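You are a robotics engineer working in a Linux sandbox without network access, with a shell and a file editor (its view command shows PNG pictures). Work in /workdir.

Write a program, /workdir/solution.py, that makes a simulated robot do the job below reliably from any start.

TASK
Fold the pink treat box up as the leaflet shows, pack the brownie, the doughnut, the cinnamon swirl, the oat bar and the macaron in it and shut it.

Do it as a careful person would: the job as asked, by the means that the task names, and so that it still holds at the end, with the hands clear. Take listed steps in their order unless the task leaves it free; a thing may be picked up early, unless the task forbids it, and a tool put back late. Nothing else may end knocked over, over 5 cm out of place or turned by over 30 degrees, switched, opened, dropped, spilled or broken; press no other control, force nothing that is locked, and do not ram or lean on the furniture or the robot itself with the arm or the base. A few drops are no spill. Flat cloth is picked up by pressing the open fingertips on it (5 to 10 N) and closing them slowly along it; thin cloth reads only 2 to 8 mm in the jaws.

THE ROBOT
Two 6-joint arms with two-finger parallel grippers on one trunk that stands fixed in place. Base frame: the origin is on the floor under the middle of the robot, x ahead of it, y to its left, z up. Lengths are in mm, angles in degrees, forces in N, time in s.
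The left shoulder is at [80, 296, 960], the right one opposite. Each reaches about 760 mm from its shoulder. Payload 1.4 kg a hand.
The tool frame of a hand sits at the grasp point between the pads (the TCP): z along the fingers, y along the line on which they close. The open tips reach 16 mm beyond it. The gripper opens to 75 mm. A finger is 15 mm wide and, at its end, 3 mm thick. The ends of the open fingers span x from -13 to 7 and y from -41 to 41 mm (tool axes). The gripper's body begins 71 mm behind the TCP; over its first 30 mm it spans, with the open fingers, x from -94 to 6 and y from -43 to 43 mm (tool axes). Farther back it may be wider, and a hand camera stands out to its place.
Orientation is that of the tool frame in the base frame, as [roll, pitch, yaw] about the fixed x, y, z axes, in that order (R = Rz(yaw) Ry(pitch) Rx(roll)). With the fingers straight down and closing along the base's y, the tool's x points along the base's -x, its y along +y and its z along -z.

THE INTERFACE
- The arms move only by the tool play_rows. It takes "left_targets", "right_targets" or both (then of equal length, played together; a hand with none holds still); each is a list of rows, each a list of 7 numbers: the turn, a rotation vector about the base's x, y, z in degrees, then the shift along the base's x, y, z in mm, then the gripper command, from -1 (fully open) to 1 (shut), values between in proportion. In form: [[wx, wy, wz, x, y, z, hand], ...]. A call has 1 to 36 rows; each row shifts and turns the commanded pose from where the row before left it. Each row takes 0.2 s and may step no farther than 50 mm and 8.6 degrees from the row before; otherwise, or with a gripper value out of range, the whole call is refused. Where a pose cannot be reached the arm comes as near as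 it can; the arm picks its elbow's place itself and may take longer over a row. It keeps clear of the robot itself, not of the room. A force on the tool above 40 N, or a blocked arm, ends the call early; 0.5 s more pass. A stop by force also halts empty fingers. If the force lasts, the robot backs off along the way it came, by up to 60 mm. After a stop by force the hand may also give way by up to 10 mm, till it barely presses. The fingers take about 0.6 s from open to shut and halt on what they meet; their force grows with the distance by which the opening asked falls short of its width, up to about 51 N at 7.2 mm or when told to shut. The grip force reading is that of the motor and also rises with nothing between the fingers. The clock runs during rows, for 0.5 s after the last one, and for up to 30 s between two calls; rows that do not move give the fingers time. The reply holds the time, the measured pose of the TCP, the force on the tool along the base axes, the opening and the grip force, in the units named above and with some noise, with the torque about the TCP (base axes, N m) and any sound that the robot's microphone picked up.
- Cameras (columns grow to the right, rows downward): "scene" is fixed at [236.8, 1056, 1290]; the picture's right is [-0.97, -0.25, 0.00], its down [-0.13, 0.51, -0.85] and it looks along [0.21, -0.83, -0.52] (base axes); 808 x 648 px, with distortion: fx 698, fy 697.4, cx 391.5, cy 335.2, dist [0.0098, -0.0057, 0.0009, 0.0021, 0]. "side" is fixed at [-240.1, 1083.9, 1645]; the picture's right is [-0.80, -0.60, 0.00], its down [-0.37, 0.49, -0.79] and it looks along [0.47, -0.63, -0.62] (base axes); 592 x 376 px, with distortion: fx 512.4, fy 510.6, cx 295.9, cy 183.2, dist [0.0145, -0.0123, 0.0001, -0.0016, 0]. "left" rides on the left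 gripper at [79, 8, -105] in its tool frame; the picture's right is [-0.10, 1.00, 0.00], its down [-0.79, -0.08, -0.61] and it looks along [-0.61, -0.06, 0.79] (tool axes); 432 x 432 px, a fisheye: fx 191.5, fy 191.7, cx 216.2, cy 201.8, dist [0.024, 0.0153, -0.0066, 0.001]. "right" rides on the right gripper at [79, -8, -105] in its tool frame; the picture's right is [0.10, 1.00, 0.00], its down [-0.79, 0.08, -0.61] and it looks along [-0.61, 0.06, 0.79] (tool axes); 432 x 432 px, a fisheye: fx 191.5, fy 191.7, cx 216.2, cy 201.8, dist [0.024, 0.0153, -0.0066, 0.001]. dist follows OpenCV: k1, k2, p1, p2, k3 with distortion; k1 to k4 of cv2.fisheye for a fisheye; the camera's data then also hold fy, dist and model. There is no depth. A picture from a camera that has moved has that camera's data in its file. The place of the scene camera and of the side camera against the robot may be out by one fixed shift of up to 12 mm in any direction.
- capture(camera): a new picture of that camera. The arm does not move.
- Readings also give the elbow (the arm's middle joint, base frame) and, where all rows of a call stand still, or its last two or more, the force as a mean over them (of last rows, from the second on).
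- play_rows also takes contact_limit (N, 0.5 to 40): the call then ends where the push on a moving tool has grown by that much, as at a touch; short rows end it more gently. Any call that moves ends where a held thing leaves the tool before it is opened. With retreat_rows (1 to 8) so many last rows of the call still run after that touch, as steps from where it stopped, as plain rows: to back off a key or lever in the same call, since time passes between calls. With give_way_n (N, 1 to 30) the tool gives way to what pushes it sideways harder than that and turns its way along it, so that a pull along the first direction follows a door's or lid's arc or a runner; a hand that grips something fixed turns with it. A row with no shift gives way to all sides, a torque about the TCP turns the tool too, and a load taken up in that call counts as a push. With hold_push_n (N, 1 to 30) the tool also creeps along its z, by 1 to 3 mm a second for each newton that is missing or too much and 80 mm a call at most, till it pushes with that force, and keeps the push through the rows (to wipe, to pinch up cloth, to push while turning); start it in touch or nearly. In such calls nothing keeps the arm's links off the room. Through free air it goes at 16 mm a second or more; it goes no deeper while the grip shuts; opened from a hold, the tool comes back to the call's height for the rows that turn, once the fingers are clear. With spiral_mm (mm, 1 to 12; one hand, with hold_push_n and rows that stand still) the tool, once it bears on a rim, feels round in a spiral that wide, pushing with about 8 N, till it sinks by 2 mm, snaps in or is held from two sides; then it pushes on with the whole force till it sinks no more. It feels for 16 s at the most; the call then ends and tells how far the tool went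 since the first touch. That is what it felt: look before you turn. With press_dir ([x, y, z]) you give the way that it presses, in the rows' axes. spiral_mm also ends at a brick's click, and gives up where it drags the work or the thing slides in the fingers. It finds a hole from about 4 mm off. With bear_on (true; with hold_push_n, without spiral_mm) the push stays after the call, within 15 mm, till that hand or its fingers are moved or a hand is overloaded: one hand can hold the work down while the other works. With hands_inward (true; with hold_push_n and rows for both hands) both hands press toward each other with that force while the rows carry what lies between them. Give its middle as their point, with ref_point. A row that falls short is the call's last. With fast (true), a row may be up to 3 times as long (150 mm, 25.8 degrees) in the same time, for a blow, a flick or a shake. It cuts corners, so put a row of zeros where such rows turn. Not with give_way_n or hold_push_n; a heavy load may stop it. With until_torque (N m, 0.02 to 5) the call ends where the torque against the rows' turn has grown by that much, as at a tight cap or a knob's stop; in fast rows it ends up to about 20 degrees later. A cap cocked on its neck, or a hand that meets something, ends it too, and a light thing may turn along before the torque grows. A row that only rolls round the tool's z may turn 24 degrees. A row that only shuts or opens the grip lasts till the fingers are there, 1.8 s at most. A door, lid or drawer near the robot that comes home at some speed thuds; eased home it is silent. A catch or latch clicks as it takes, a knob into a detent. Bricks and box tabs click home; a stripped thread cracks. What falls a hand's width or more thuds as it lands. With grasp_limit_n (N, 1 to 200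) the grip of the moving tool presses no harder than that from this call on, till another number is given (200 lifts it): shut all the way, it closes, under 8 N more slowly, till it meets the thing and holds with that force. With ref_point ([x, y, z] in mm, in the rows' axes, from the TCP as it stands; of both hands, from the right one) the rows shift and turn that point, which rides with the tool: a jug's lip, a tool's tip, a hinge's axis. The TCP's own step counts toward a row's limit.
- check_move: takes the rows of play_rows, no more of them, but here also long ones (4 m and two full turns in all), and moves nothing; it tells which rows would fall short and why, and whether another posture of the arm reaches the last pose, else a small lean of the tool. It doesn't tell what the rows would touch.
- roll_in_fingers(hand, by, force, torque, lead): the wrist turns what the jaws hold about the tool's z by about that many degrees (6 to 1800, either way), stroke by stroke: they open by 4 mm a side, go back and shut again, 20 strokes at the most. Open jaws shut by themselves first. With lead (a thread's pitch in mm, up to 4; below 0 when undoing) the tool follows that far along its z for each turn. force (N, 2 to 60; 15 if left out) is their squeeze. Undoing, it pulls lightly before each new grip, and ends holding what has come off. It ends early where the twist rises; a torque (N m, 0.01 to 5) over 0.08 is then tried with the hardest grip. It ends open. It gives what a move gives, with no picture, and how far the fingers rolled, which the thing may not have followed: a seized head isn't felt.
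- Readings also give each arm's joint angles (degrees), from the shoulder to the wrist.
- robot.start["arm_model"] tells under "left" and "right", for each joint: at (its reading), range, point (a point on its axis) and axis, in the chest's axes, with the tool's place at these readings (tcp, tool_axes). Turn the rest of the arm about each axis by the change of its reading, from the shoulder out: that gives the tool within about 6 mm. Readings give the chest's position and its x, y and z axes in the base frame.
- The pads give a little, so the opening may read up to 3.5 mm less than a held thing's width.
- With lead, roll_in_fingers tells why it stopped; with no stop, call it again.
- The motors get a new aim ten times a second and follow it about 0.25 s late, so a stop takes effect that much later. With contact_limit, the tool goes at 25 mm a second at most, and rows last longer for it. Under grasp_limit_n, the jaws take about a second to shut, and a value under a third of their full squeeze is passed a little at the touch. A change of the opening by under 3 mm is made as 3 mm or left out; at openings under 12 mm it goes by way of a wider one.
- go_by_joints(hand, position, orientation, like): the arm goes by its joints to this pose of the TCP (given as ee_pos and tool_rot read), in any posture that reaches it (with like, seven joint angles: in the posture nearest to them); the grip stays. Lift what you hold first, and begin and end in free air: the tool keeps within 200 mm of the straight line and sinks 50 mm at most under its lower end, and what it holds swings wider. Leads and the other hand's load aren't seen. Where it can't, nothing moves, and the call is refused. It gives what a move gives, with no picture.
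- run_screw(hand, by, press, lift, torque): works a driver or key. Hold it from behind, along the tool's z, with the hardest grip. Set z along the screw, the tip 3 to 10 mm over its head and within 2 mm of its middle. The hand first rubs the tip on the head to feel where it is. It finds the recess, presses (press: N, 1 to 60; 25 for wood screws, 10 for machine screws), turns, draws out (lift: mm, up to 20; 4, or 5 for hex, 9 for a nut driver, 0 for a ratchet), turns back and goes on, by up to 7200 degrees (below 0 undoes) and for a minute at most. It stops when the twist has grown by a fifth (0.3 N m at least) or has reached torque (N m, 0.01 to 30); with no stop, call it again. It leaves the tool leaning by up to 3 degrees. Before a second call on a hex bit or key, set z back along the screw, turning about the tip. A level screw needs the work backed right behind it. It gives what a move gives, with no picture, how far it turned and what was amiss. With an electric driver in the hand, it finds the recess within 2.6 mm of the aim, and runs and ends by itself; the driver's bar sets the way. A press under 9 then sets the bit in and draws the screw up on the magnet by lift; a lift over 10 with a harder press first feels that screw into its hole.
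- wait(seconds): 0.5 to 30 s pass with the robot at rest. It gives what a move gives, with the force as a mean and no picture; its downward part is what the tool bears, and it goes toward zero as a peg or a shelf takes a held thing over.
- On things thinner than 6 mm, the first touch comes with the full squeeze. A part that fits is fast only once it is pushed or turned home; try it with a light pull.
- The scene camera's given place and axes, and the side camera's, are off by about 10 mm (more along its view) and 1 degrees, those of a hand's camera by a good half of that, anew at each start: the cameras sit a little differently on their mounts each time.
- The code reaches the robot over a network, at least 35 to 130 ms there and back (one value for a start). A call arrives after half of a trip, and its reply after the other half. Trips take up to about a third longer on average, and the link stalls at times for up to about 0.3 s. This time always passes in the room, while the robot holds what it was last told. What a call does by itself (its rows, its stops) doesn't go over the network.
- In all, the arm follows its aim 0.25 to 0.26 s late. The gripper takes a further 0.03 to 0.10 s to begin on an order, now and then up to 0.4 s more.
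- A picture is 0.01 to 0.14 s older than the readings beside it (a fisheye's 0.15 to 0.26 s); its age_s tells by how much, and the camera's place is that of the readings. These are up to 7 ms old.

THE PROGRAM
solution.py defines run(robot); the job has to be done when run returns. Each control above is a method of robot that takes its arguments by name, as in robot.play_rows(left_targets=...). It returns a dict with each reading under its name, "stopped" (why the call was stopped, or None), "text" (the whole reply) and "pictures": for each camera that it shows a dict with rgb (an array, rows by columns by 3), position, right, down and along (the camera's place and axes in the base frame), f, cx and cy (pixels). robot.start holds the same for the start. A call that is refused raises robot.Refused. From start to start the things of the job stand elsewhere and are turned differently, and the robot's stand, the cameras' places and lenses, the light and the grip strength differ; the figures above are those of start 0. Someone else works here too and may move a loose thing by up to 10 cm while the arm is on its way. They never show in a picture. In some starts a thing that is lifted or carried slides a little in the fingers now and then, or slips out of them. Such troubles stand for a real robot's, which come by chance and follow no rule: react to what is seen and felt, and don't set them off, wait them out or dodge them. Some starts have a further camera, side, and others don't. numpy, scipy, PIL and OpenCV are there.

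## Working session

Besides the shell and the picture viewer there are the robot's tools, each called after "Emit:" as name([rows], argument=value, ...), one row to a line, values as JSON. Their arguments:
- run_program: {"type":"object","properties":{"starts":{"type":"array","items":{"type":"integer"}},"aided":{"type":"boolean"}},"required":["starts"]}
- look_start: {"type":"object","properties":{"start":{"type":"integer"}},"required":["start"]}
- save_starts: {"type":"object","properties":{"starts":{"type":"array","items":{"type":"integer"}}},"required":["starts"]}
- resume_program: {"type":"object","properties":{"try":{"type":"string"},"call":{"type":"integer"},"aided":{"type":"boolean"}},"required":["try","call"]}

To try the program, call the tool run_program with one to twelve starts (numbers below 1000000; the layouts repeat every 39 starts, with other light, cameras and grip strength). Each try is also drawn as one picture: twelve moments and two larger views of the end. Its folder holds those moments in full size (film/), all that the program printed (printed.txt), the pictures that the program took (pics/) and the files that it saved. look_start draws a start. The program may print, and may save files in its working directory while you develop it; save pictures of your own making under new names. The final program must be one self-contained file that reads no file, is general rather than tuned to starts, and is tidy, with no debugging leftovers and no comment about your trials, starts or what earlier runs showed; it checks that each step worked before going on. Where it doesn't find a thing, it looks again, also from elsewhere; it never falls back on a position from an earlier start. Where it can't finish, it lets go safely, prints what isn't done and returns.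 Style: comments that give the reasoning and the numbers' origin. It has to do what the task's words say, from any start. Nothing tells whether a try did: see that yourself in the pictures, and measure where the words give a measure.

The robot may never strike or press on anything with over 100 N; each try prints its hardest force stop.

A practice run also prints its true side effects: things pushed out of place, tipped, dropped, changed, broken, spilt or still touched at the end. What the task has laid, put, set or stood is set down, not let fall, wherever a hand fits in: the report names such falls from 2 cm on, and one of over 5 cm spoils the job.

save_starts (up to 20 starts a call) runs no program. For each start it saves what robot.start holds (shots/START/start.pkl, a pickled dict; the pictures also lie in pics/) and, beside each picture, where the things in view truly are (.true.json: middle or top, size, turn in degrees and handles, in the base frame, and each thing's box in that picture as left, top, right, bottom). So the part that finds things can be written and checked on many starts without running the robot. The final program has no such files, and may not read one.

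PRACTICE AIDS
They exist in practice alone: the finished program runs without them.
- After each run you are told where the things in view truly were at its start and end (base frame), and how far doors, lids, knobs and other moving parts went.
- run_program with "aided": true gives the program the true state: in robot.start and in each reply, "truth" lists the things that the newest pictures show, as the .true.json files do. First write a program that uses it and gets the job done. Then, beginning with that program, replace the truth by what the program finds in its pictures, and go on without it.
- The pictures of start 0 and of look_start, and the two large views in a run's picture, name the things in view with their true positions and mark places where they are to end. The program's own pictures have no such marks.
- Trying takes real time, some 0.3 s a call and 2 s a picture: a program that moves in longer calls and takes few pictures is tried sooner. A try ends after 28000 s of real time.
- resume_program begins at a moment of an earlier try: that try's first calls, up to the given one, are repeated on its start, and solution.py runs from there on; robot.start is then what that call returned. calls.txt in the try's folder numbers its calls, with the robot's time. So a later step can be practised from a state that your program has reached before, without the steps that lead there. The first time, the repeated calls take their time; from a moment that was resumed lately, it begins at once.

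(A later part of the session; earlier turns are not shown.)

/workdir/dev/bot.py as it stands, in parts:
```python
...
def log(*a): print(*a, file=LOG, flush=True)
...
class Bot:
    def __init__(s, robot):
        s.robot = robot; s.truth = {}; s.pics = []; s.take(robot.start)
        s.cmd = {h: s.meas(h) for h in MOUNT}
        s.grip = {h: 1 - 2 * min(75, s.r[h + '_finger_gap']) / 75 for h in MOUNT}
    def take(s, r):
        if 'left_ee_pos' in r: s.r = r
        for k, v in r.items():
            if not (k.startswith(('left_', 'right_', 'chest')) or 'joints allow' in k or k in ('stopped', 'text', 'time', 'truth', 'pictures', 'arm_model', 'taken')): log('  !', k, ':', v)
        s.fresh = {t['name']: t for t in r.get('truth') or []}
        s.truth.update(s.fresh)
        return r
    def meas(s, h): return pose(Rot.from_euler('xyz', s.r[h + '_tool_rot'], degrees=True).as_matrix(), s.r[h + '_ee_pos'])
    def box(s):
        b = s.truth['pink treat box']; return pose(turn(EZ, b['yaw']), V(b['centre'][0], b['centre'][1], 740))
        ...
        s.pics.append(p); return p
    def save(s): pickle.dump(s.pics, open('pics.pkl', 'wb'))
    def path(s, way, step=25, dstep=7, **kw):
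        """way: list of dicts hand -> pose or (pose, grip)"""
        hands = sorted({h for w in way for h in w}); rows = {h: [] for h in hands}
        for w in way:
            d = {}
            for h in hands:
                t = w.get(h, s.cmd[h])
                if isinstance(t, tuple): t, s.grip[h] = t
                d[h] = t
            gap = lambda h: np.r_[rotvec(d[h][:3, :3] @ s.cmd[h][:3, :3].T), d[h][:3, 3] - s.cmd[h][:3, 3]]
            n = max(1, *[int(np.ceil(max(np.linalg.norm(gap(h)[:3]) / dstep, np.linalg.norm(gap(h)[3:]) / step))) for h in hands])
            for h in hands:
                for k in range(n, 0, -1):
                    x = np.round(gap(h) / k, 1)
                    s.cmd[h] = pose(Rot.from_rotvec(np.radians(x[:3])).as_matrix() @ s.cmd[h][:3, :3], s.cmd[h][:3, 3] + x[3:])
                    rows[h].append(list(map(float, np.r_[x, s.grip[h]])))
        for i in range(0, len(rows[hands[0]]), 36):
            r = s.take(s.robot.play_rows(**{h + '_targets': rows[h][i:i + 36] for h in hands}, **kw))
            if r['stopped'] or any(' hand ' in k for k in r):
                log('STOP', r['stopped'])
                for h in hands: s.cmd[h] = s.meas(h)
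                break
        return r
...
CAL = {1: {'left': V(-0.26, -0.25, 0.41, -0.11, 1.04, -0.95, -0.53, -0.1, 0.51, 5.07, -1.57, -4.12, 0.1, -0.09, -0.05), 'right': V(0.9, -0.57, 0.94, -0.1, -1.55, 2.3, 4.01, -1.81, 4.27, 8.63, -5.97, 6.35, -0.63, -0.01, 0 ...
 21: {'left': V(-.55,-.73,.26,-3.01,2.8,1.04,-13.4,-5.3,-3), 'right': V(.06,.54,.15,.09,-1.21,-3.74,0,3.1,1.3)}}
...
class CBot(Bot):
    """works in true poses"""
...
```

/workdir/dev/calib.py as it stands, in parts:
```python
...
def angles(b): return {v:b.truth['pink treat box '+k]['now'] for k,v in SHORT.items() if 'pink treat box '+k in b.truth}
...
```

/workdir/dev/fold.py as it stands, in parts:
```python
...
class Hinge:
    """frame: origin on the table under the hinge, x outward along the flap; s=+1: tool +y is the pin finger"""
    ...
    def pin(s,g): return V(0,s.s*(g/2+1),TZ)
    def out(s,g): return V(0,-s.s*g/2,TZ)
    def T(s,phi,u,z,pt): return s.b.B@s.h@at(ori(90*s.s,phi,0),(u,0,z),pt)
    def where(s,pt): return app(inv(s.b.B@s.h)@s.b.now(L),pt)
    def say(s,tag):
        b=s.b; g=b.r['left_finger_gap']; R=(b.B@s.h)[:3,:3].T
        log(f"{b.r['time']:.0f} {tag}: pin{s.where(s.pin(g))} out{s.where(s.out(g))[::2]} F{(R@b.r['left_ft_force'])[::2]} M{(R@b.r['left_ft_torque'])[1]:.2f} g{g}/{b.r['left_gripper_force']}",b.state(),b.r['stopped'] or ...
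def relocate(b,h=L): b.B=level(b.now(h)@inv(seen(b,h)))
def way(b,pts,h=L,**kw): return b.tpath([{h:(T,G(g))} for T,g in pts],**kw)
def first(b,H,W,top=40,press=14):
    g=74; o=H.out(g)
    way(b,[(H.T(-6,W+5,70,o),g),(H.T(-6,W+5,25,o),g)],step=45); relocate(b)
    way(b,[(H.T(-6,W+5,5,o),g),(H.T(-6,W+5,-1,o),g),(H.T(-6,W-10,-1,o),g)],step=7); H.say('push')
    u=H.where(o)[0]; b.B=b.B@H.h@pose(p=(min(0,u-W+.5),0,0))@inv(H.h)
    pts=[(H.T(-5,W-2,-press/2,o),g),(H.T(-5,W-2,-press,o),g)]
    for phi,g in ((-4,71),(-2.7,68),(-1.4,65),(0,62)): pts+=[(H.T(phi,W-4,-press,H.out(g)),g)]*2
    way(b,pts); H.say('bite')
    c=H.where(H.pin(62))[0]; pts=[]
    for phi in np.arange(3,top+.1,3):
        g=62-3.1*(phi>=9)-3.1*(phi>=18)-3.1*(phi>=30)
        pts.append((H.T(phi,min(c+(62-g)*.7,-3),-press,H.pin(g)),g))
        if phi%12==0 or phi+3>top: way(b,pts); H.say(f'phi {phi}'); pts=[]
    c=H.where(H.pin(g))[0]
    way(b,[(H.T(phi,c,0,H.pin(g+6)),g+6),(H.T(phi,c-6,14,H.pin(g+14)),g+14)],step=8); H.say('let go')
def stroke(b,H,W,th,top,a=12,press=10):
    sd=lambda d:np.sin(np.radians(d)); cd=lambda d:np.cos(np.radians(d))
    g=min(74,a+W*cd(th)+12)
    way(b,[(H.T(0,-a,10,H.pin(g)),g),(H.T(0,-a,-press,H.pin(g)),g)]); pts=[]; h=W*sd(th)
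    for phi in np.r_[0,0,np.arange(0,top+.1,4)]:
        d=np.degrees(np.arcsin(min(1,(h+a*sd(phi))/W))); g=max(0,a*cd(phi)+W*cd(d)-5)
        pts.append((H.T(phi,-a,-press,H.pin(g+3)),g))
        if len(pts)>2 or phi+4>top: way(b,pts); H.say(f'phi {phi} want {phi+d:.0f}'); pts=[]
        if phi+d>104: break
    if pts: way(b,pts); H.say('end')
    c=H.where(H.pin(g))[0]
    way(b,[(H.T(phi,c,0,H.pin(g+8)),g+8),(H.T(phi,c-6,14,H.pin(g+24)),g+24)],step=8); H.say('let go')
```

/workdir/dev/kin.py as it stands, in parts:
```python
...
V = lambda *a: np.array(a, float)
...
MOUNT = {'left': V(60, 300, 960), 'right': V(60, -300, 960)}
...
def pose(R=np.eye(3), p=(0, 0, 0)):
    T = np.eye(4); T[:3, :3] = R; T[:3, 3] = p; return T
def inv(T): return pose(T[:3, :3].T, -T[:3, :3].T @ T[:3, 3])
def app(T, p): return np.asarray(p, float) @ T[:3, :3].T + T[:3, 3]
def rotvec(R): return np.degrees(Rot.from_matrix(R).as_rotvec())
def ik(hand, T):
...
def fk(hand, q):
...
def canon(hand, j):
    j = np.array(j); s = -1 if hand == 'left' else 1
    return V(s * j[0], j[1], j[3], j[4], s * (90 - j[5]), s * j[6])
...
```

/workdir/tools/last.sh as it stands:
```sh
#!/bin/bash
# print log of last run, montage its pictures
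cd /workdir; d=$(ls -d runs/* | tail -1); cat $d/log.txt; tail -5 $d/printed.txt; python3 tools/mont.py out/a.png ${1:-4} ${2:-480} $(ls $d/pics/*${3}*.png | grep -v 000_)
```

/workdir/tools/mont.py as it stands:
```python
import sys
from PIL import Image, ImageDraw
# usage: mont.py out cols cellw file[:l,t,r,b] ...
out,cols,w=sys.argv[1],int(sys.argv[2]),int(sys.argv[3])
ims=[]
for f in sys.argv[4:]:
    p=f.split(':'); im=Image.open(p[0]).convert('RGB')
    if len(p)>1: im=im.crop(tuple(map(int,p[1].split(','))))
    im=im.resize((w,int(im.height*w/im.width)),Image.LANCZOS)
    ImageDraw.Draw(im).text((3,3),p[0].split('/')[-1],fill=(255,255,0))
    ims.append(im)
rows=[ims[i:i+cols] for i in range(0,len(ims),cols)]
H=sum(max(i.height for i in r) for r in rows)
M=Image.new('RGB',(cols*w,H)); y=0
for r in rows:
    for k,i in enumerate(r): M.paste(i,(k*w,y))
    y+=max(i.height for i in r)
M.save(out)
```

```bash
cd /workdir && tools/last.sh 5 380
```

```text
6 push: pin[-23.4  -0.5   5.3] out[52.4 -0.4] F[4.2 1.5] M-0.12 g75.0/0.0 box 395,230,741,-2,t0  
8 bite: pin[-12.9  -2.7  -1.1] out[51.9 -1.3] F[ 0.5 19.9] M0.69 g63.8/10.3 box 395,230,741,-2,t0 RS=3 
10 phi 12.0: pin[-9.1 -3.1 -1.1] out[49.2 10.9] F[-3.4 27. ] M0.92 g58.6/0.0 box 394,230,741,-2,t0  
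11 phi 24.0: pin[-9.4 -3.1 -3.4] out[42.3 19. ] F[-11.5  32.2] M1.03 g55.4/0.0 box 394,230,741,-2,t0  
13 phi 36.0: pin[ 9.4 -7.1  1.4] out[50.4 35.1] F[-4.3 14.2] M0.36 g52.0/0.0 box 411,225,741,-3,t0  
14 phi 48.0: pin[ 9.1 -5.9  3.1] out[41.6 45. ] F[-1.7  6.5] M0.08 g52.0/0.0 box 411,225,741,-3,t0  
16 let go: pin[ 4.1 -1.8 14.3] out[49.3 65.1] F[ 1.2 -1.9] M-0.00 g66.9/0.1 box 413,225,742,-3,t0  
19 phi 0.0 want 0: pin[-7.3 -2.3 -0.1] out[54.5  0.6] F[ 2.9 16.4] M0.52 g60.8/0.0 box 414,225,741,-3,t0  
21 phi 12.0 want 15: pin[-6.9 -2.1 -0.2] out[53.2 13.2] F[-0.6 21.3] M0.72 g60.6/0.0 box 414,225,741,-3,t0  
22 phi 24.0 want 29: pin[-6.2 -2.4  0.6] out[49.6 26.3] F[-6.3 22.4] M0.77 g60.4/0.0 box 414,225,741,-3,t0  
23 phi 36.0 want 44: pin[ 1.  -4.1  1.8] out[46.4 38. ] F[-4.5 12.8] M0.36 g57.1/0.0 box 421,222,741,-3,t0  
24 phi 48.0 want 58: pin[ 0.3 -3.6  3.2] out[36.7 48.8] F[1.2 3.9] M0.01 g57.3/0.0 box 421,222,741,-3,t0  
26 let go: pin[-2.4 -1.4 15.4] out[48.1 72.1] F[ 1.2 -1.9] M-0.03 g75.0/0.0 box 424,222,742,-3,t0  
30 phi 0.0 want 0: pin[-6.  -2.1 -0.1] out[55.8  0.6] F[ 3.6 16.8] M0.51 g60.8/0.1 box 425,222,741,-3,t0  
31 phi 12.0 want 15: pin[-5.6 -2.4  0.1] out[54.6 13.8] F[-0.5 19.5] M0.59 g60.8/0.1 box 425,222,741,-3,t0  
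32 phi 24.0 want 29: pin[-5.  -2.6  0.3] out[50.7 26.6] F[-5. 21.] M0.73 g60.6/0.0 box 425,222,741,-3,t0  
34 phi 36.0 want 44: pin[-0.2 -3.6  1.9] out[45.5 38.2] F[-5.2 13. ] M0.42 g57.3/0.1 box 429,220,741,-2,t0  
35 phi 48.0 want 58: pin[ 0.3 -3.6  3.5] out[36.4 49.2] F[0.3 5.6] M0.10 g57.3/0.0 box 430,219,741,-2,t0 RBE=0 
37 let go: pin[-2.8 -1.2 16.3] out[47.8 73. ] F[ 1.2 -1.8] M-0.03 g75.0/0.1 box 431,219,742,-2,t0 RBE=1 
44 push: pin[-26.5  -0.2   6. ] out[49.2 -0.7] F[0.9 0.4] M-0.02 g75.0/0.0 box 435,219,742,-2,t0  
  ! stops so far : 1, the hardest at 47 N
  ! stopped in row 3 (left hand) : the force on the tool passed its limit at 47 N (the readings are from after the stop); the commanded pose is now the measured one
STOP stopped in row 3 (left hand): the force on the tool passed its limit at 47 N (the readings are from after the stop); the commanded pose is now the measured one
45 bite: pin[-20.5   1.1   3.5] out[54.7 -1.5] F[-1.9  4.3] M-0.18 g74.4/0.1 box 435,219,742,-2,t0  stopped in row 3 (left hand): the force on the tool passed its limit at 47 N (the readings are from after the stop); the commanded pose is now the measured one
  ! stops so far : 2, the hardest at 48 N
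  ! stopped in row 3 (left hand) : the force on the tool passed its limit at 48 N (the readings are from after the stop); the commanded pose is now the measured one
STOP stopped in row 3 (left hand): the force on the tool passed its limit at 48 N (the readings are from after the stop); the commanded pose is now the measured one
46 phi 12.0: pin[-10.9   1.4   1.2] out[52.4  2.7] F[-1.1  6.4] M0.23 g62.4/0.0 box 438,220,741,-1,t0 LS=1 stopped in row 3 (left hand): the force on the tool passed its limit at 48 N (the readings are from after the stop); the commanded pose is now the measured one
  ! stops so far : 2, the hardest at 48 N
48 phi 24.0: pin[-4.4  0.9 -0.4] out[45.2 23.5] F[-4.  24.6] M0.70 g54.1/0.0 box 437,220,741,-1,t0 LS=1 
  ! stops so far : 2, the hardest at 48 N
49 phi 36.0: pin[-3.5  0.7  1.3] out[40.2 34.9] F[-6.9 21.4] M0.60 g54.1/0.0 box 437,220,741,-1,t0 LS=1 
  ! stops so far : 2, the hardest at 48 N
51 let go: pin[-9.4 -0.2 13.4] out[45.8 53.1] F[-2.2 -1.2] M0.02 g67.0/0.0 box 430,218,742,-1,t0 LS=1 
  ! stops so far : 3, the hardest at 57 N
  ! stopped in row 7 (left hand) : the force on the tool passed its limit at 57 N (the readings are from after the stop); the commanded pose is now the measured one
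STOP stopped in row 7 (left hand): the force on the tool passed its limit at 57 N (the readings are from after the stop); the commanded pose is now the measured one
  ! stops so far : 4, the hardest at 57 N
  ! stopped in row 3 (left hand) : the force on the tool passed its limit at 44 N (the readings are from after the stop); the commanded pose is now the measured one
STOP stopped in row 3 (left hand): the force on the tool passed its limit at 44 N (the readings are from after the stop); the commanded pose is now the measured one
55 phi 0.0 want 1: pin[-5.7 -0.7  1. ] out[56.3  2.3] F[-0.3  4.2] M0.18 g61.0/0.1 box 434,218,741,-1,t0 LS=1 stopped in row 3 (left hand): the force on the tool passed its limit at 44 N (the readings are from after the stop); the commanded pose is now the measured one
  ! stops so far : 4, the hardest at 57 N
56 phi 12.0 want 16: pin[-3.4 -0.6 -0.7] out[56.3 13.7] F[ 0.8 25.2] M0.77 g60.4/0.0 box 434,218,741,-1,t0 LS=1 
  ! stops so far : 4, the hardest at 57 N
58 phi 24.0 want 30: pin[-3.4 -0.6  0.8] out[52.1 27.5] F[-1.6 17.7] M0.53 g60.6/0.1 box 434,218,741,-1,t0 LS=1 
  ! stops so far : 4, the hardest at 57 N
59 phi 36.0 want 45: pin[-2.3 -0.4  2.6] out[43.6 38.3] F[-2.3 10.9] M0.32 g57.1/0.2 box 433,218,741,-1,t0 LS=1 
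  ! stops so far : 4, the hardest at 57 N
61 let go: pin[-4.4  0.4 15.2] out[56.9 59.7] F[-0.1 -0.9] M0.01 g74.8/0.1 box 430,218,742,-1,t0 LS=1 
  ! stops so far : 5, the hardest at 57 N
  ! stopped in row 7 (left hand) : the force on the tool passed its limit at 51 N (the readings are from after the stop); the commanded pose is now the measured one
STOP stopped in row 7 (left hand): the force on the tool passed its limit at 51 N (the readings are from after the stop); the commanded pose is now the measured one
  ! stops so far : 6, the hardest at 57 N
  ! stopped in row 3 (left hand) : the force on the tool passed its limit at 48 N (the readings are from after the stop); the commanded pose is now the measured one
STOP stopped in row 3 (left hand): the force on the tool passed its limit at 48 N (the readings are from after the stop); the commanded pose is now the measured one
64 phi 0.0 want 1: pin[-7.3  0.9  0.9] out[54.6  1.8] F[-1.   3.5] M0.12 g60.9/0.1 box 433,217,741,-1,t0  stopped in row 3 (left hand): the force on the tool passed its limit at 48 N (the readings are from after the stop); the commanded pose is now the measured one
  ! stops so far : 6, the hardest at 57 N
66 phi 12.0 want 15: pin[-4.5  0.5 -0.8] out[55.2 13.6] F[ 0.5 25.5] M0.77 g60.4/0.0 box 433,217,741,-1,t0  
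  ! stops so far : 6, the hardest at 57 N
67 phi 24.0 want 30: pin[-4.6  0.4  0.9] out[50.8 27.4] F[-1.9 17.7] M0.48 g60.4/0.1 box 433,217,741,-1,t0  
  ! stops so far : 6, the hardest at 57 N
68 phi 36.0 want 44: pin[-3.5  0.5  2.2] out[42.2 38. ] F[-2.3 12.4] M0.36 g57.1/0.1 box 433,217,741,-1,t0  
  ! stops so far : 6, the hardest at 57 N
70 let go: pin[-6.4  0.3 16. ] out[55.  60.4] F[-2.1 -0.6] M0.00 g74.8/0.0 box 430,216,742,-1,t0  
UNREACH left [ -5.1  45.1  78.6  92.2  -2.1 -93. ] -4.249495857202419
  ! left hand out of reach, approached as far as the arm can : row 4 (row 4: joint 4 at its end (1 is at the shoulder); short by 19.0 mm and 0.0 degrees)
  ! stops so far : 6, the hardest at 57 N
STOP None
```

```bash
cd /workdir && cat >> dev/kin.py <<'E'
def jac(hand, q, point=(0, 0, 0)):
    """per degree of each joint: shift (mm) of a tool point and turn (deg)"""
    T = fk(hand, q)[0]; Ts = [fk(hand, q + .01 * e)[0] for e in np.eye(6)]
    return np.array([np.r_[app(U, point) - app(T, point), rotvec(U[:3, :3] @ T[:3, :3].T)] for U in Ts]).T * 100
E
cat > /tmp/k.py <<'E'
import sys,pickle,glob; sys.path.insert(0,'/workdir/dev')
from kin import *
np.set_printoptions(precision=2)
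for pat in ('runs/01[3-8]_start1','runs/0*_start21'):
  for h in MOUNT:
    E=[];Tq=[]
    for f in glob.glob(pat+'/pics.pkl'):
        for p in pickle.load(open(f,'rb')):
            q=ik(h,p['meas'][h])[0]; qc=ik(h,p['cmd'][h])[0]; J=jac(h,q); J[:3]*=180/np.pi/1000
            if np.abs(qc-q).max()>8: continue
            E.append(np.radians(qc-q)); Tq.append(-J.T@np.r_[p['r'][h+'_ft_force'],p['r'][h+'_ft_torque']])
    E=np.array(E);Tq=np.array(Tq); print(pat,h,len(E))
    for j in range(6):
        k=np.polyfit(E[:,j],Tq[:,j],1); print(j,k,'res',np.std(Tq[:,j]-np.polyval(k,E[:,j])).round(2),'range',np.percentile(Tq[:,j],[0,25,50,75,100]))
E
python3 /tmp/k.py 2>&1 | grep -v -i warn
```

```text
  k=np.polyfit(E[:,j],Tq[:,j],1); print(j,k,'res',np.std(Tq[:,j]-np.polyval(k,E[:,j])).round(2),'range',np.percentile(Tq[:,j],[0,25,50,75,100]))
  k=np.polyfit(E[:,j],Tq[:,j],1); print(j,k,'res',np.std(Tq[:,j]-np.polyval(k,E[:,j])).round(2),'range',np.percentile(Tq[:,j],[0,25,50,75,100]))
  k=np.polyfit(E[:,j],Tq[:,j],1); print(j,k,'res',np.std(Tq[:,j]-np.polyval(k,E[:,j])).round(2),'range',np.percentile(Tq[:,j],[0,25,50,75,100]))
  k=np.polyfit(E[:,j],Tq[:,j],1); print(j,k,'res',np.std(Tq[:,j]-np.polyval(k,E[:,j])).round(2),'range',np.percentile(Tq[:,j],[0,25,50,75,100]))
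  k=np.polyfit(E[:,j],Tq[:,j],1); print(j,k,'res',np.std(Tq[:,j]-np.polyval(k,E[:,j])).round(2),'range',np.percentile(Tq[:,j],[0,25,50,75,100]))
  k=np.polyfit(E[:,j],Tq[:,j],1); print(j,k,'res',np.std(Tq[:,j]-np.polyval(k,E[:,j])).round(2),'range',np.percentile(Tq[:,j],[0,25,50,75,100]))
runs/01[3-8]_start1 left 69
0 [187.25  -0.2 ] res 0.4 range [-1.6  -0.92 -0.43 -0.13  0.38]
1 [309.85   0.72] res 1.7 range [-0.76  0.6   3.05  4.96  7.84]
2 [181.03   0.92] res 1.21 range [-1.35  0.6   1.92  2.85  4.32]
3 [18.94  0.11] res 0.6 range [-1.07 -0.4   0.38  0.64  1.22]
4 [16.19  0.01] res 0.1 range [-0.15 -0.02  0.08  0.21  0.49]
5 [10.55  0.02] res 0.12 range [-0.25 -0.1   0.07  0.11  0.22]
runs/01[3-8]_start1 right 69
0 [19.29  0.01] res 0.16 range [-0.4  -0.1   0.04  0.13  0.34]
1 [21.44 -0.01] res 0.12 range [-0.45 -0.1  -0.01  0.07  0.27]
2 [-19.02  -0.01] res 0.15 range [-0.26 -0.15 -0.03  0.08  0.29]
3 [ 6.97 -0.  ] res 0.13 range [-0.28 -0.1  -0.02  0.11  0.32]
4 [1225.32    0.01] res 0.11 range [-0.25 -0.06  0.02  0.09  0.21]
5 [-2.29  0.  ] res 0.03 range [-0.07 -0.02  0.    0.03  0.08]
runs/0*_start21 left 79
0 [ 6.19 -0.2 ] res 0.7 range [-3.99 -0.21 -0.06  0.13  0.48]
1 [24.24  0.25] res 1.15 range [-0.77 -0.31 -0.03  0.51  6.71]
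2 [2.75 0.09] res 0.96 range [-1.31 -0.39 -0.06  0.51  4.29]
3 [-0.58 -0.07] res 0.49 range [-1.13 -0.4  -0.07  0.3   0.76]
4 [ 7.03 -0.  ] res 0.15 range [-0.76 -0.1  -0.01  0.05  0.31]
5 [ 0.25 -0.01] res 0.07 range [-0.17 -0.04 -0.01  0.02  0.19]
runs/0*_start21 right 85
0 [-62.99  -0.01] res 0.24 range [-0.94 -0.13  0.02  0.16  0.61]
1 [167.59   0.54] res 1.22 range [-0.76 -0.1   0.08  2.79  6.54]
2 [-29.31   0.63] res 0.97 range [-1.49 -0.05  0.15  1.25  3.37]
3 [11.68  0.  ] res 0.3 range [-1.3  -0.13  0.01  0.14  0.83]
4 [ 7.98 -0.03] res 0.11 range [-0.29 -0.09 -0.04  0.05  0.28]
5 [4.18 0.01] res 0.05 range [-0.12 -0.03 -0.01  0.01  0.17]
```

```bash
cd /workdir && cat > /tmp/k.py <<'E'
import sys,pickle,glob; sys.path.insert(0,'/workdir/dev')
from kin import *
np.set_printoptions(precision=2)
h='left'
for f in ('runs/016_start1','runs/017_start1','runs/012_start1'):
    for p in pickle.load(open(f+'/pics.pkl','rb'))[:21 if '16' in f else 8]:
        q=ik(h,p['meas'][h])[0]; qc=ik(h,p['cmd'][h])[0]; J=jac(h,q); J[:3]*=180/np.pi/1000
        print(qc-q, -J.T@np.r_[p['r'][h+'_ft_force'],p['r'][h+'_ft_torque']], (q-canon(h,p['r'][h+'_joint angles']))[1:4])
    print()
E
python3 /tmp/k.py
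```

```text
[-0.07  0.27 -0.22  0.24 -0.1  -0.37] [ 0.16 -0.48 -0.96 -0.75 -0.06 -0.2 ] [ 0.08 -0.03  0.04]
[ 0.02  0.    0.11  1.18 -0.09  0.04] [-0.63  1.48  1.92  1.17 -0.11  0.22] [ 0.07 -0.05 -0.04]
[ 0.02  0.    0.11  1.18 -0.09  0.04] [-0.63  1.48  1.92  1.17 -0.11  0.22] [ 0.07 -0.05 -0.04]
[-0.12  0.44  0.41 -1.04  0.57  0.19] [-0.82  4.98  3.1   0.66  0.11  0.1 ] [ 0.05 -0.    0.02]
[-0.07  0.35  0.52 -0.46  0.55  0.05] [-0.27  3.76  2.26  0.44  0.26  0.08] [-0.02 -0.03  0.02]
[-0.22  0.2   0.62 -0.42  0.84 -0.01] [-0.33  3.7   2.46  0.35  0.26  0.11] [ 0.02 -0.06  0.02]
[-0.02  0.46 -0.43  0.36 -0.16  0.19] [-0.02 -0.09 -0.99 -1.02 -0.02 -0.14] [ 0.17 -0.24  0.16]
[-0.11  0.1  -0.15  1.15  0.03  0.2 ] [-0.13 -0.24 -0.71 -0.55 -0.1  -0.11] [-0.01  0.04 -0.05]
[-0.11  0.1  -0.15  1.15  0.03  0.2 ] [-0.13 -0.24 -0.71 -0.55 -0.1  -0.11] [-0.01  0.04 -0.05]
[-0.04  0.65  0.15 -0.9  -0.2   0.41] [-1.13  4.91  2.85  0.49  0.11  0.09] [-0.1   0.11 -0.03]
[-0.21  0.57  0.15 -0.23  0.19  0.24] [-0.96  3.93  1.89  0.03  0.05  0.03] [-0.06 -0.03  0.08]
[-0.15  0.34  0.64 -0.28  0.09  0.31] [-1.09  4.63  3.14  0.47  0.09  0.11] [-0.08  0.13  0.03]
[-0.22  0.3   0.66 -0.07  0.22  0.07] [-1.16  3.8   2.83  0.64 -0.07  0.1 ] [ 0.04 -0.18  0.13]
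[-0.06  0.35 -0.38  0.33 -0.09  0.05] [ 0.34 -0.45 -1.17 -0.96  0.06 -0.17] [ 0.1  -0.19  0.08]
[-0.02  0.07 -0.05  1.69 -0.07  0.31] [-0.51  1.28  1.72  1.05 -0.05  0.2 ] [ 0.04 -0.05  0.1 ]
[-0.02  0.07 -0.05  1.69 -0.07  0.31] [-0.51  1.28  1.72  1.05 -0.05  0.2 ] [ 0.04 -0.05  0.1 ]
[-0.11  0.77  0.75 -2.01  0.68  0.08] [-0.43  5.95  2.18 -0.65  0.38 -0.07] [ 0.   -0.04  0.03]
[-0.04  0.66  0.89 -1.36  0.58  0.17] [-1.04  6.51  3.47  0.33  0.16  0.03] [ 0.06 -0.13  0.06]
[-0.17  0.56  0.98 -0.75  0.77 -0.05] [-1.02  6.32  3.38  0.06  0.21 -0.01] [ 0.02 -0.06  0.04]
[-0.21  0.79  0.62 -0.11  0.87  0.03] [-0.51  6.64  4.12  0.34  0.49  0.07] [-0.05  0.05 -0.01]
[-0.27  0.7   0.62 -0.03  1.06 -0.01] [-1.15  6.66  4.2   0.44  0.33  0.1 ] [0.05 0.03 0.01]

[ 0.04  0.19 -0.02  0.01 -0.19 -0.25] [ 0.25 -0.68 -1.31 -1.03 -0.05 -0.25] [ 0.03 -0.01 -0.03]
[ 0.06 -0.23  0.54  0.99 -0.09  0.08] [-0.45  1.36  1.74  1.07 -0.06  0.18] [0.06 0.01 0.01]
[-0.17  1.05  0.49 -0.74  0.95 -0.04] [-1.28  7.31  3.96 -0.09  0.3  -0.02] [ 0.1  -0.06  0.03]
[-0.31  0.96  0.68 -0.93  1.33 -0.16] [-1.33  7.84  4.32 -0.02  0.39  0.04] [ 0.01 -0.04  0.  ]
[0.06 0.28 0.29 1.93 0.26 0.37] [-0.33  0.7   1.    0.5  -0.15  0.03] [-0.03 -0.01  0.13]

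[-0.03  0.17  0.04 -0.21  0.09  0.37] [ 0.01 -0.15 -0.35 -0.24  0.03  0.03] [ 0.03 -0.02 -0.02]
[ 0.1  -0.24  0.25 -0.32 -0.1  -0.3 ] [-0.18 -0.21  0.19  0.27 -0.05  0.05] [ 0.06 -0.08  0.01]
[-0.02 -0.14  0.04 -0.14 -0.1   0.13] [ 0.14 -0.14  0.37  0.23  0.03  0.09] [ 0.03 -0.04  0.11]
[-0.11 -0.28  0.41 -0.09  0.33  0.25] [-0.25 -0.23 -0.79 -0.52 -0.03  0.  ] [ 0.03 -0.08 -0.02]
[ 0.08  0.02  0.18 -0.37 -0.4   0.07] [-0.01  0.13  0.04 -0.05  0.    0.03] [ 0.09 -0.08  0.08]
[-0.01 -0.45  0.53 -0.35  0.22  0.36] [ 0.14 -0.26  0.22  0.41  0.1  -0.03] [-0.03  0.    0.01]
[ 0.12 -0.34  0.32 -0.51 -0.02  0.17] [ 0.27  0.2   0.48  0.25  0.1  -0.04] [ 0.02 -0.02  0.06]
[-0.11  0.13 -0.    0.2  -0.25 -0.47] [-0.14 -0.23 -0.61 -0.4  -0.04  0.08] [ 0.02 -0.08  0.02]
```

```bash
cd /workdir && python3 - <<'E'
s=open('dev/bot.py').read()
s=s.replace("            if r['stopped'] or any(","            s.hist.append(({h: s.meas(h) for h in MOUNT}, dict(s.cmd), {k: v for k, v in r.items() if 'ft_' in k}))\n            if r['stopped'] or any(")
s=s.replace("s.pics = []; s.take","s.pics = []; s.hist = []; s.take").replace("def save(s): pickle.dump(s.pics, open('pics.pkl', 'wb'))","def save(s): pickle.dump(s.pics, open('pics.pkl', 'wb')); pickle.dump(s.hist, open('hist.pkl', 'wb'))")
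s=s.replace("('left_', 'right_', 'chest')","('left_', 'right_', 'chest', 'stop')").replace("log('STOP', r['stopped'])","log('STOP', (r['stopped'] or '')[:80])")
open('dev/bot.py','w').write(s)
s=open('dev/fold.py').read()
s=s.replace(",b.r['stopped'] or '')",")")
s=s.replace("def relocate","""KQ=np.radians(V(250,400,300,30,18,12))
def load(T,pt,F,h=L):
    q=ik(h,T)[0]; return fk(h,q+jac(h,q,pt)[:3].T@F*.0573/KQ)[0]
def relocate""")
s=s.replace("    def where(s,pt)","    def P(s,phi,u,z,pt,fz,fu=0): return load(s.T(phi,u,z-.2*fz,pt),pt,(s.b.B@s.h)[:3,:3]@V(fu,0,-fz))\n    def where(s,pt)")
open('dev/fold.py','w').write(s)
E
cat > solution.py <<'E'
import sys; sys.path.insert(0,'/workdir/dev')
from fold import *
def run(robot):
    b=CBot(robot,CAL[1]); b.B=b.box(); W=53.5
    H=Hinge(b,0,(96.5,0),1); n='RS'
    for g,f,lim,sq in ((68,18,9,9),(68,18,12,9),(68,25,15,9),(68,18,200,6),(68,18,200,9),(64,25,200,6),(68,12,200,9),(74,18,200,12)):
        o=H.out(g); log('TRIAL',g,f,lim,sq)
        way(b,[(H.T(-6,W+5,20,o),g)],step=45,grasp_limit_n=200); relocate(b)
        way(b,[(H.T(-6,W+5,4,o),g),(H.T(-6,W+5,-1,o),g),(H.T(-6,W-8,-1,o),g)],step=7)
        u=H.where(o)[0]; b.B=b.B@H.h@pose(p=(min(0,u-W+.5),0,0))@inv(H.h)
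        way(b,[(H.P(-3.5,W,0,o,f),g)],step=5); H.say('press')
        c=H.where(H.pin(g))[0]; p=H.pin(g-3)
        way(b,[(H.P(-2.5,c+3,3,p,f),g-sq)]*3,dstep=2,grasp_limit_n=lim); H.say('bite'); o=''
        for phi in (0,3,6,9):
            way(b,[(H.P(phi,c+3,3,p,f),g-sq)],dstep=2); o+=f" {angles(b)[n]:.0f}/{b.r['left_finger_gap']}/{b.r['left_gripper_force']}"
        H.say(o)
        way(b,[(H.T(phi,c+3,4,p),g),(H.T(phi,c+3,12,p),g)])
    b.save()
E
```

```text
(no output)
```

Emit:
run_program(starts=[1], aided=true)

```text
start 1: the program ran to its end; ended at 92 s after 80 calls; force stops 0; side effects: none; picture: runs/019_start1/film.png
truly, at the start (base frame, mm): pink treat box middle [395.0, 230.0, 741.0], turned -2.0 degrees; brownie middle [275.0, -77.0, 766.0], turned -86.0 degrees; pink treat box inside top [395.0, 232.0, 743.0], turned -2.0 degrees; doughnut middle [359.0, -76.0, 763.0], turned -90.0 degrees; cinnamon swirl middle [445.0, -76.0, 763.0], turned -50.0 degrees; oat bar middle [299.0, -180.0, 763.0], turned -3.0 degrees; macaron middle [419.0, -179.0, 764.0], turned -90.0 degrees; pink treat box front wall middle [391.0, 124.0, 741.0], turned to -0.0 degrees (shut 90.0, open 0.0); pink treat box wall top middle [390.0, 95.0, 741.0], turned to -0.0 degrees (shut 90.0, open 0.0); pink treat box left front ear middle [268.0, 130.0, 741.0], turned to -0.0 degrees (shut 90.0, open 0.0); pink treat box left side middle [272.0, 235.0, 741.0], turned to 0.0 degrees (shut 90.0, open 0.0); pink treat box inner wall middle [389.0, 65.0, 741.0], turned to -0.0 degrees (shut 90.0, open 0.0); pink treat box right front ear middle [514.0, 120.0, 741.0], turned to -0.0 degrees (shut 90.0, open 0.0); pink treat box right side middle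 [518.0, 225.0, 741.0], turned to 0.0 degrees (shut 90.0, open 0.0); pink treat box back wall middle [400.0, 336.0, 741.0], turned to -0.0 degrees (shut 90.0, open 0.0); pink treat box left back ear middle [277.0, 340.0, 741.0], turned to 0.0 degrees (shut 90.0, open 0.0)
truly, at the end (base frame, mm): pink treat box middle [394.0, 230.0, 742.0], turned -2.0 degrees; brownie middle [275.0, -77.0, 766.0], turned -86.0 degrees; pink treat box inside top [394.0, 232.0, 743.0], turned -2.0 degrees; doughnut middle [359.0, -76.0, 763.0], turned -90.0 degrees; cinnamon swirl middle [445.0, -76.0, 763.0], turned -50.0 degrees; oat bar middle [299.0, -180.0, 763.0], turned -3.0 degrees; macaron middle [419.0, -179.0, 764.0], turned -90.0 degrees; pink treat box right side middle [517.0, 225.0, 742.0], turned to 0.0 degrees (shut 90.0, open 0.0); pink treat box right back ear middle [521.0, 330.0, 742.0], turned to 0.1 degrees (shut 90.0, open 0.0); pink treat box right front ear middle [513.0, 120.0, 742.0], turned to 0.0 degrees (shut 90.0, open 0.0); pink treat box back wall middle [399.0, 336.0, 742.0], turned to -0.0 degrees (shut 90.0, open 0.0); pink treat box front wall middle [390.0, 124.0, 742.0], turned to 0.0 degrees (shut 90.0, open 0.0); pink treat box wall top middle [389.0, 94.0, 742.0], turned to 0.0 degrees (shut 90.0, open 0.0); pink treat box inner wall middle [388.0, 65.0, 742.0], turned to 0.0 degrees (shut 90.0, open 0.0); pink treat box right lid wing middle [515.0, 435.0, 742.0], turned to 0.0 degrees (shut 90.0, open 0.0); box leaflet middle [706.0, 138.0, 873.0], turned -81.0 degrees
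truly, parts that move: pink treat box front wall turns from 90 (shut) to 0 (open) degrees: -0 at the start, -0 to -0 on the way, 0 at the end; pink treat box wall top turns from 90 (shut) to 0 (open) degrees: -0 at the start, -0 to -0 on the way, 0 at the end; pink treat box left front ear turns from 90 (shut) to 0 (open) degrees: -0 at the start, -0 to -0 on the way, -0 at the end; pink treat box left side turns from 90 (shut) to 0 (open) degrees: 0 at the start, 0 to 0 on the way, 0 at the end; pink treat box inner wall turns from 90 (shut) to 0 (open) degrees: -0 at the start, -0 to -0 on the way, 0 at the end; pink treat box right front ear turns from 90 (shut) to 0 (open) degrees: -0 at the start, -0 to -0 on the way, 0 at the end; pink treat box right side turns from 90 (shut) to 0 (open) degrees: 0 at the start, 0 to 15.4 on the way, 0 at the end; pink treat box back wall turns from 90 (shut) to 0 (open) degrees: -0 at the start, -0 to -0 on the way, -0 at the end
```

```bash
cd /workdir && tools/last.sh 5 380
```

```text
TRIAL 68 18 9 9
7 press: pin[-16.3   0.4   0.1] out[52.3 -4.2] F[ 0.5 19.2] M-0.68 g67.8/0.1 box 395,230,741,-2,t0 
8 bite: pin[-9.9 -0.  -0.5] out[52.1 -3.1] F[ 1.8 17.2] M0.53 g61.0/12.8 box 396,230,741,-2,t0 
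12  3/61.0/12.3 7/60.9/10.9 11/60.8/10.5 14/60.4/9.0: pin[-9.8 -1.2 -0.1] out[50.8  9.8] F[ 2.2 17.1] M0.75 g60.4/9.0 box 396,230,741,-2,t0 RS=14
TRIAL 68 18 12 9
18 press: pin[-15.4  -0.    0.4] out[52.8 -3.8] F[-0.2 19.1] M-0.66 g67.3/0.0 box 396,230,742,-2,t0 
20 bite: pin[-10.    0.1  -0.9] out[52.6 -3.3] F[ 3.  18.9] M0.62 g61.6/15.6 box 396,230,741,-2,t0 RS=1
24  3/61.5/14.6 7/61.3/14.9 11/61.2/12.4 14/61.0/12.0: pin[-9.8 -0.5 -0.3] out[51.4  9.7] F[ 1.9 18.5] M0.76 g61.0/12.0 box 396,230,741,-2,t0 RS=14
TRIAL 68 25 15 9
30 press: pin[-18.4   0.4  -1.5] out[50.  -6.7] F[-0.8 24.7] M-0.89 g67.6/0.1 box 396,230,742,-2,t0 
31 bite: pin[-13.   -0.3  -2. ] out[51.4 -4.2] F[ 0.9 24.4] M0.69 g63.4/17.0 box 396,230,741,-2,t0 RS=1
35  4/63.3/15.5 7/63.1/16.0 11/63.0/14.0 15/62.8/12.1: pin[-14.5  -1.3  -2.6] out[48.5  7.3] F[ 1.4 22.7] M0.89 g62.8/12.1 box 396,230,741,-2,t0 RS=15
TRIAL 68 18 200 6
41 press: pin[-15.3   0.4  -0. ] out[53.2 -4.1] F[ 0.3 19.6] M-0.72 g67.6/0.1 box 396,230,742,-2,t0 
42 bite: pin[-8.6  0.2 -0.6] out[53.9 -2.7] F[ 2.9 18.6] M0.64 g61.5/0.0 box 396,230,741,-2,t0 
46  0/61.3/0.1 0/61.3/0.0 0/61.3/0.1 0/61.3/0.0: pin[-8.3  0.2 -0.3] out[53.1  9.9] F[ 1.  18.5] M0.56 g61.3/0.0 box 396,230,741,-2,t0 
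TRIAL 68 18 200 9
52 press: pin[-15.8   0.9  -0.3] out[53.3 -4.1] F[ 0.8 18.4] M-0.72 g68.2/0.1 box 396,230,742,-2,t0 
53 bite: pin[-8.9 -0.1 -0.3] out[52.9 -2.5] F[ 3.4 17.8] M0.53 g60.8/9.3 box 396,230,741,-2,t0 RS=1
57  4/60.8/8.1 7/60.4/7.5 11/60.4/6.7 14/60.1/6.2: pin[-8.9 -1.  -0.3] out[51.4  9.7] F[ 1.8 17.4] M0.74 g60.1/6.2 box 396,230,741,-2,t0 RS=14
TRIAL 64 25 200 6
63 press: pin[-15.   -0.3  -2.1] out[49.8 -6.6] F[-1.5 23.9] M-0.83 g64.0/0.1 box 396,230,742,-2,t0 
65 bite: pin[-8.9 -0.2 -2.6] out[50.9 -4.6] F[ 2.8 23.2] M0.72 g58.9/5.3 box 397,230,741,-2,t0 RS=2
69  4/58.8/4.9 8/58.6/4.2 11/58.6/3.6 14/58.5/3.0: pin[-9.3 -0.9 -2.7] out[49.4  7.3] F[ 0.9 24. ] M0.83 g58.5/3.0 box 397,230,741,-2,t0 RS=14
TRIAL 68 12 200 9
75 press: pin[-16.2  -0.5   1.8] out[52.9 -2.7] F[ 1.9 13.6] M-0.49 g68.2/0.0 box 396,230,742,-2,t0 
76 bite: pin[-7.9 -0.1  0.4] out[53.2 -1.6] F[-0.1 10.4] M0.31 g60.1/4.2 box 396,230,741,-2,t0 RS=1
80  4/60.0/2.9 7/59.8/2.8 10/59.8/2.6 -0/59.1/0.1: pin[-7.5 -1.   0.5] out[51.8 10.4] F[ 1.4 11.8] M0.34 g59.1/0.1 box 396,230,741,-2,t0 
TRIAL 74 18 200 12
86 press: pin[-21.9   1.2   0.4] out[52.9 -4.2] F[ 0.4 19.1] M-0.79 g74.0/0.1 box 395,230,742,-2,t0 
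87 bite: pin[-11.8   0.9  -0.6] out[53.  -2.4] F[ 3.2 17.8] M0.62 g63.8/10.5 box 396,230,741,-2,t0 RS=1
91  4/63.8/10.5 8/63.6/9.0 12/63.4/8.2 15/63.1/7.1: pin[-11.6   0.6  -0.1] out[51.5 10.7] F[ 2.6 18.2] M0.78 g63.1/7.1 box 396,230,741,-2,t0 RS=15
```

```bash
cd /workdir
python3 - <<'E'
s=open('dev/fold.py').read()
s=s[:s.index('def first')]+'''
sd=lambda d:np.sin(np.radians(d)); cd=lambda d:np.cos(np.radians(d))
gap=lambda b,h=L: b.r[h+'_finger_gap']
def letgo(b,H,phi):
    g=gap(b); c=H.where(H.pin(g))[0]; g1=min(g+8,75); g2=min(g+20,75)
    way(b,[(H.P(phi,c,3,H.pin(g),5),g1),(H.P(phi,c,3,H.pin(g1),2),g2),(H.T(phi,c-3,8,H.pin(g2)),g2),(H.T(phi,c-5,12,H.pin(g2)),g2)],step=12); H.say('let go')
def first(b,H,W,top=40,f=18):
    g=W+14.5; o=H.out(g)
    way(b,[(H.T(-6,W+5,70,o),g),(H.T(-6,W+5,25,o),g)],step=45,grasp_limit_n=200); relocate(b)
    way(b,[(H.T(-6,W+5,4,o),g),(H.T(-6,W+5,-1,o),g),(H.T(-6,W-8,-1,o),g)],step=7); H.say('push')
    u=H.where(o)[0]; b.B=b.B@H.h@pose(p=(min(0,u-W+.5),0,0))@inv(H.h)
    way(b,[(H.P(-3.5,W,0,o,f),g)],step=5); H.say('press')
    c=H.where(H.pin(g))[0]
    way(b,[(H.P(-2.5,c+3,3,H.pin(g-3),f),g-18)]*3,dstep=2,grasp_limit_n=12); H.say('bite')
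    for phi in (8,16,24,32,top):
        p=H.pin(gap(b)); c=H.where(p)[0]
        way(b,[(H.P(x,c,3,p,f,-3),g-18) for x in (phi-5,phi-2.5,phi)],dstep=3); H.say(f'phi {phi}')
    letgo(b,H,phi)
def stroke(b,H,W,th,top,a=14,f=15):
    g=min(74,a+W*cd(th)+8)
    way(b,[(H.T(0,-a,9,H.pin(g)),g),(H.T(0,-a,3,H.pin(g)),g),(H.P(0,-a,3,H.pin(g),f/2),g),(H.P(0,-a,3,H.pin(g),f),g)]+[(H.P(0,-a,3,H.pin(g-k),f),0) for k in (3,6,9,9)],grasp_limit_n=10); H.say('bite')
    for phi in np.arange(10,top+9,10).clip(0,top):
        p=H.pin(gap(b)); c=H.where(p)[0]
        way(b,[(H.P(x,c,3,p,f,-2),0) for x in (phi-5,phi)],dstep=4); H.say(f'phi {phi}')
        if gap(b)<8: break
    letgo(b,H,phi)
'''
open('dev/fold.py','w').write(s)
E
cat > solution.py <<'E'
import sys; sys.path.insert(0,'/workdir/dev')
from fold import *
def run(robot):
    b=CBot(robot,CAL[1]); b.B=b.box()
    for n,H,top in (('RS',Hinge(b,0,(96.5,0),1),42),('LS',Hinge(b,180,(-96.5,0),-1),38)):
        first(b,H,53.5,top)
        for i in range(3):
            if 4<angles(b)[n]<80: stroke(b,H,53.5,angles(b)[n],top)
        g=gap(b); way(b,[(H.T(10,-15,35,H.pin(g)),g),(H.T(0,-15,75,H.pin(g)),g)]); b.cap('scene')
    b.save()
E
```

```text
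(no output)
```

Emit:
run_program(starts=[1], aided=true)

```text
start 1: the program ran to its end; ended at 74 s after 46 calls; force stops 0; side effects: none; picture: runs/020_start1/film.png
truly, at the start (base frame, mm): pink treat box middle [395.0, 230.0, 741.0], turned -2.0 degrees; brownie middle [275.0, -77.0, 766.0], turned -86.0 degrees; pink treat box inside top [395.0, 232.0, 743.0], turned -2.0 degrees; doughnut middle [359.0, -76.0, 763.0], turned -90.0 degrees; cinnamon swirl middle [445.0, -76.0, 763.0], turned -50.0 degrees; oat bar middle [299.0, -180.0, 763.0], turned -3.0 degrees; macaron middle [419.0, -179.0, 764.0], turned -90.0 degrees; pink treat box front wall middle [391.0, 124.0, 741.0], turned to -0.0 degrees (shut 90.0, open 0.0); pink treat box wall top middle [390.0, 95.0, 741.0], turned to -0.0 degrees (shut 90.0, open 0.0); pink treat box left front ear middle [268.0, 130.0, 741.0], turned to -0.0 degrees (shut 90.0, open 0.0); pink treat box left side middle [272.0, 235.0, 741.0], turned to 0.0 degrees (shut 90.0, open 0.0); pink treat box inner wall middle [389.0, 65.0, 741.0], turned to -0.0 degrees (shut 90.0, open 0.0); pink treat box right front ear middle [514.0, 120.0, 741.0], turned to -0.0 degrees (shut 90.0, open 0.0); pink treat box right side middle [518.0, 225.0, 741.0], turned to 0.0 degrees (shut 90.0, open 0.0); pink treat box back wall middle [400.0, 336.0, 741.0], turned to -0.0 degrees (shut 90.0, open 0.0); pink treat box left back ear middle [277.0, 340.0, 741.0], turned to 0.0 degrees (shut 90.0, open 0.0)
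truly, at the end (base frame, mm): pink treat box middle [395.0, 233.0, 742.0], turned -2.0 degrees; brownie middle [275.0, -77.0, 766.0], turned -86.0 degrees; pink treat box inside top [395.0, 234.0, 743.0], turned -2.0 degrees; doughnut middle [359.0, -76.0, 763.0], turned -90.0 degrees; cinnamon swirl middle [445.0, -76.0, 763.0], turned -50.0 degrees; oat bar middle [299.0, -180.0, 763.0], turned -3.0 degrees; macaron middle [419.0, -179.0, 764.0], turned -90.0 degrees; pink treat box left side middle [272.0, 238.0, 742.0], turned to 0.0 degrees (shut 90.0, open 0.0); pink treat box left back ear middle [276.0, 343.0, 742.0], turned to 0.0 degrees (shut 90.0, open 0.0); pink treat box left front ear middle [267.0, 133.0, 742.0], turned to 0.0 degrees (shut 90.0, open 0.0); pink treat box back wall middle [399.0, 338.0, 742.0], turned to 0.0 degrees (shut 90.0, open 0.0); pink treat box front wall middle [390.0, 127.0, 742.0], turned to 0.1 degrees (shut 90.0, open 0.0); pink treat box wall top middle [389.0, 97.0, 742.0], turned to -0.0 degrees (shut 90.0, open 0.0); pink treat box inner wall middle [388.0, 68.0, 742.0], turned to -0.0 degrees (shut 90.0, open 0.0); pink treat box left lid wing middle [291.0, 447.0, 742.0], turned to 0.0 degrees (shut 90.0, open 0.0); pink treat box right side middle [515.0, 227.0, 754.0], turned to 28.3 degrees (shut 90.0, open 0.0)
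truly, parts that move: pink treat box front wall turns from 90 (shut) to 0 (open) degrees: -0 at the start, -0 to 0.1 on the way, 0.1 at the end; pink treat box wall top turns from 90 (shut) to 0 (open) degrees: -0 at the start, -0 to -0 on the way, -0 at the end; pink treat box left front ear turns from 90 (shut) to 0 (open) degrees: -0 at the start, -0 to 0.1 on the way, 0 at the end; pink treat box left side turns from 90 (shut) to 0 (open) degrees: 0 at the start, 0 to 0.1 on the way, 0 at the end; pink treat box inner wall turns from 90 (shut) to 0 (open) degrees: -0 at the start, -0 to -0 on the way, -0 at the end; pink treat box right front ear turns from 90 (shut) to 0 (open) degrees: -0 at the start, -0 to -0 on the way, -0 at the end; pink treat box right side turns from 90 (shut) to 0 (open) degrees: 0 at the start, 0 to 61 on the way, 28.3 at the end; pink treat box back wall turns from 90 (shut) to 0 (open) degrees: -0 at the start, -0 to -0 on the way, 0 at the end
```

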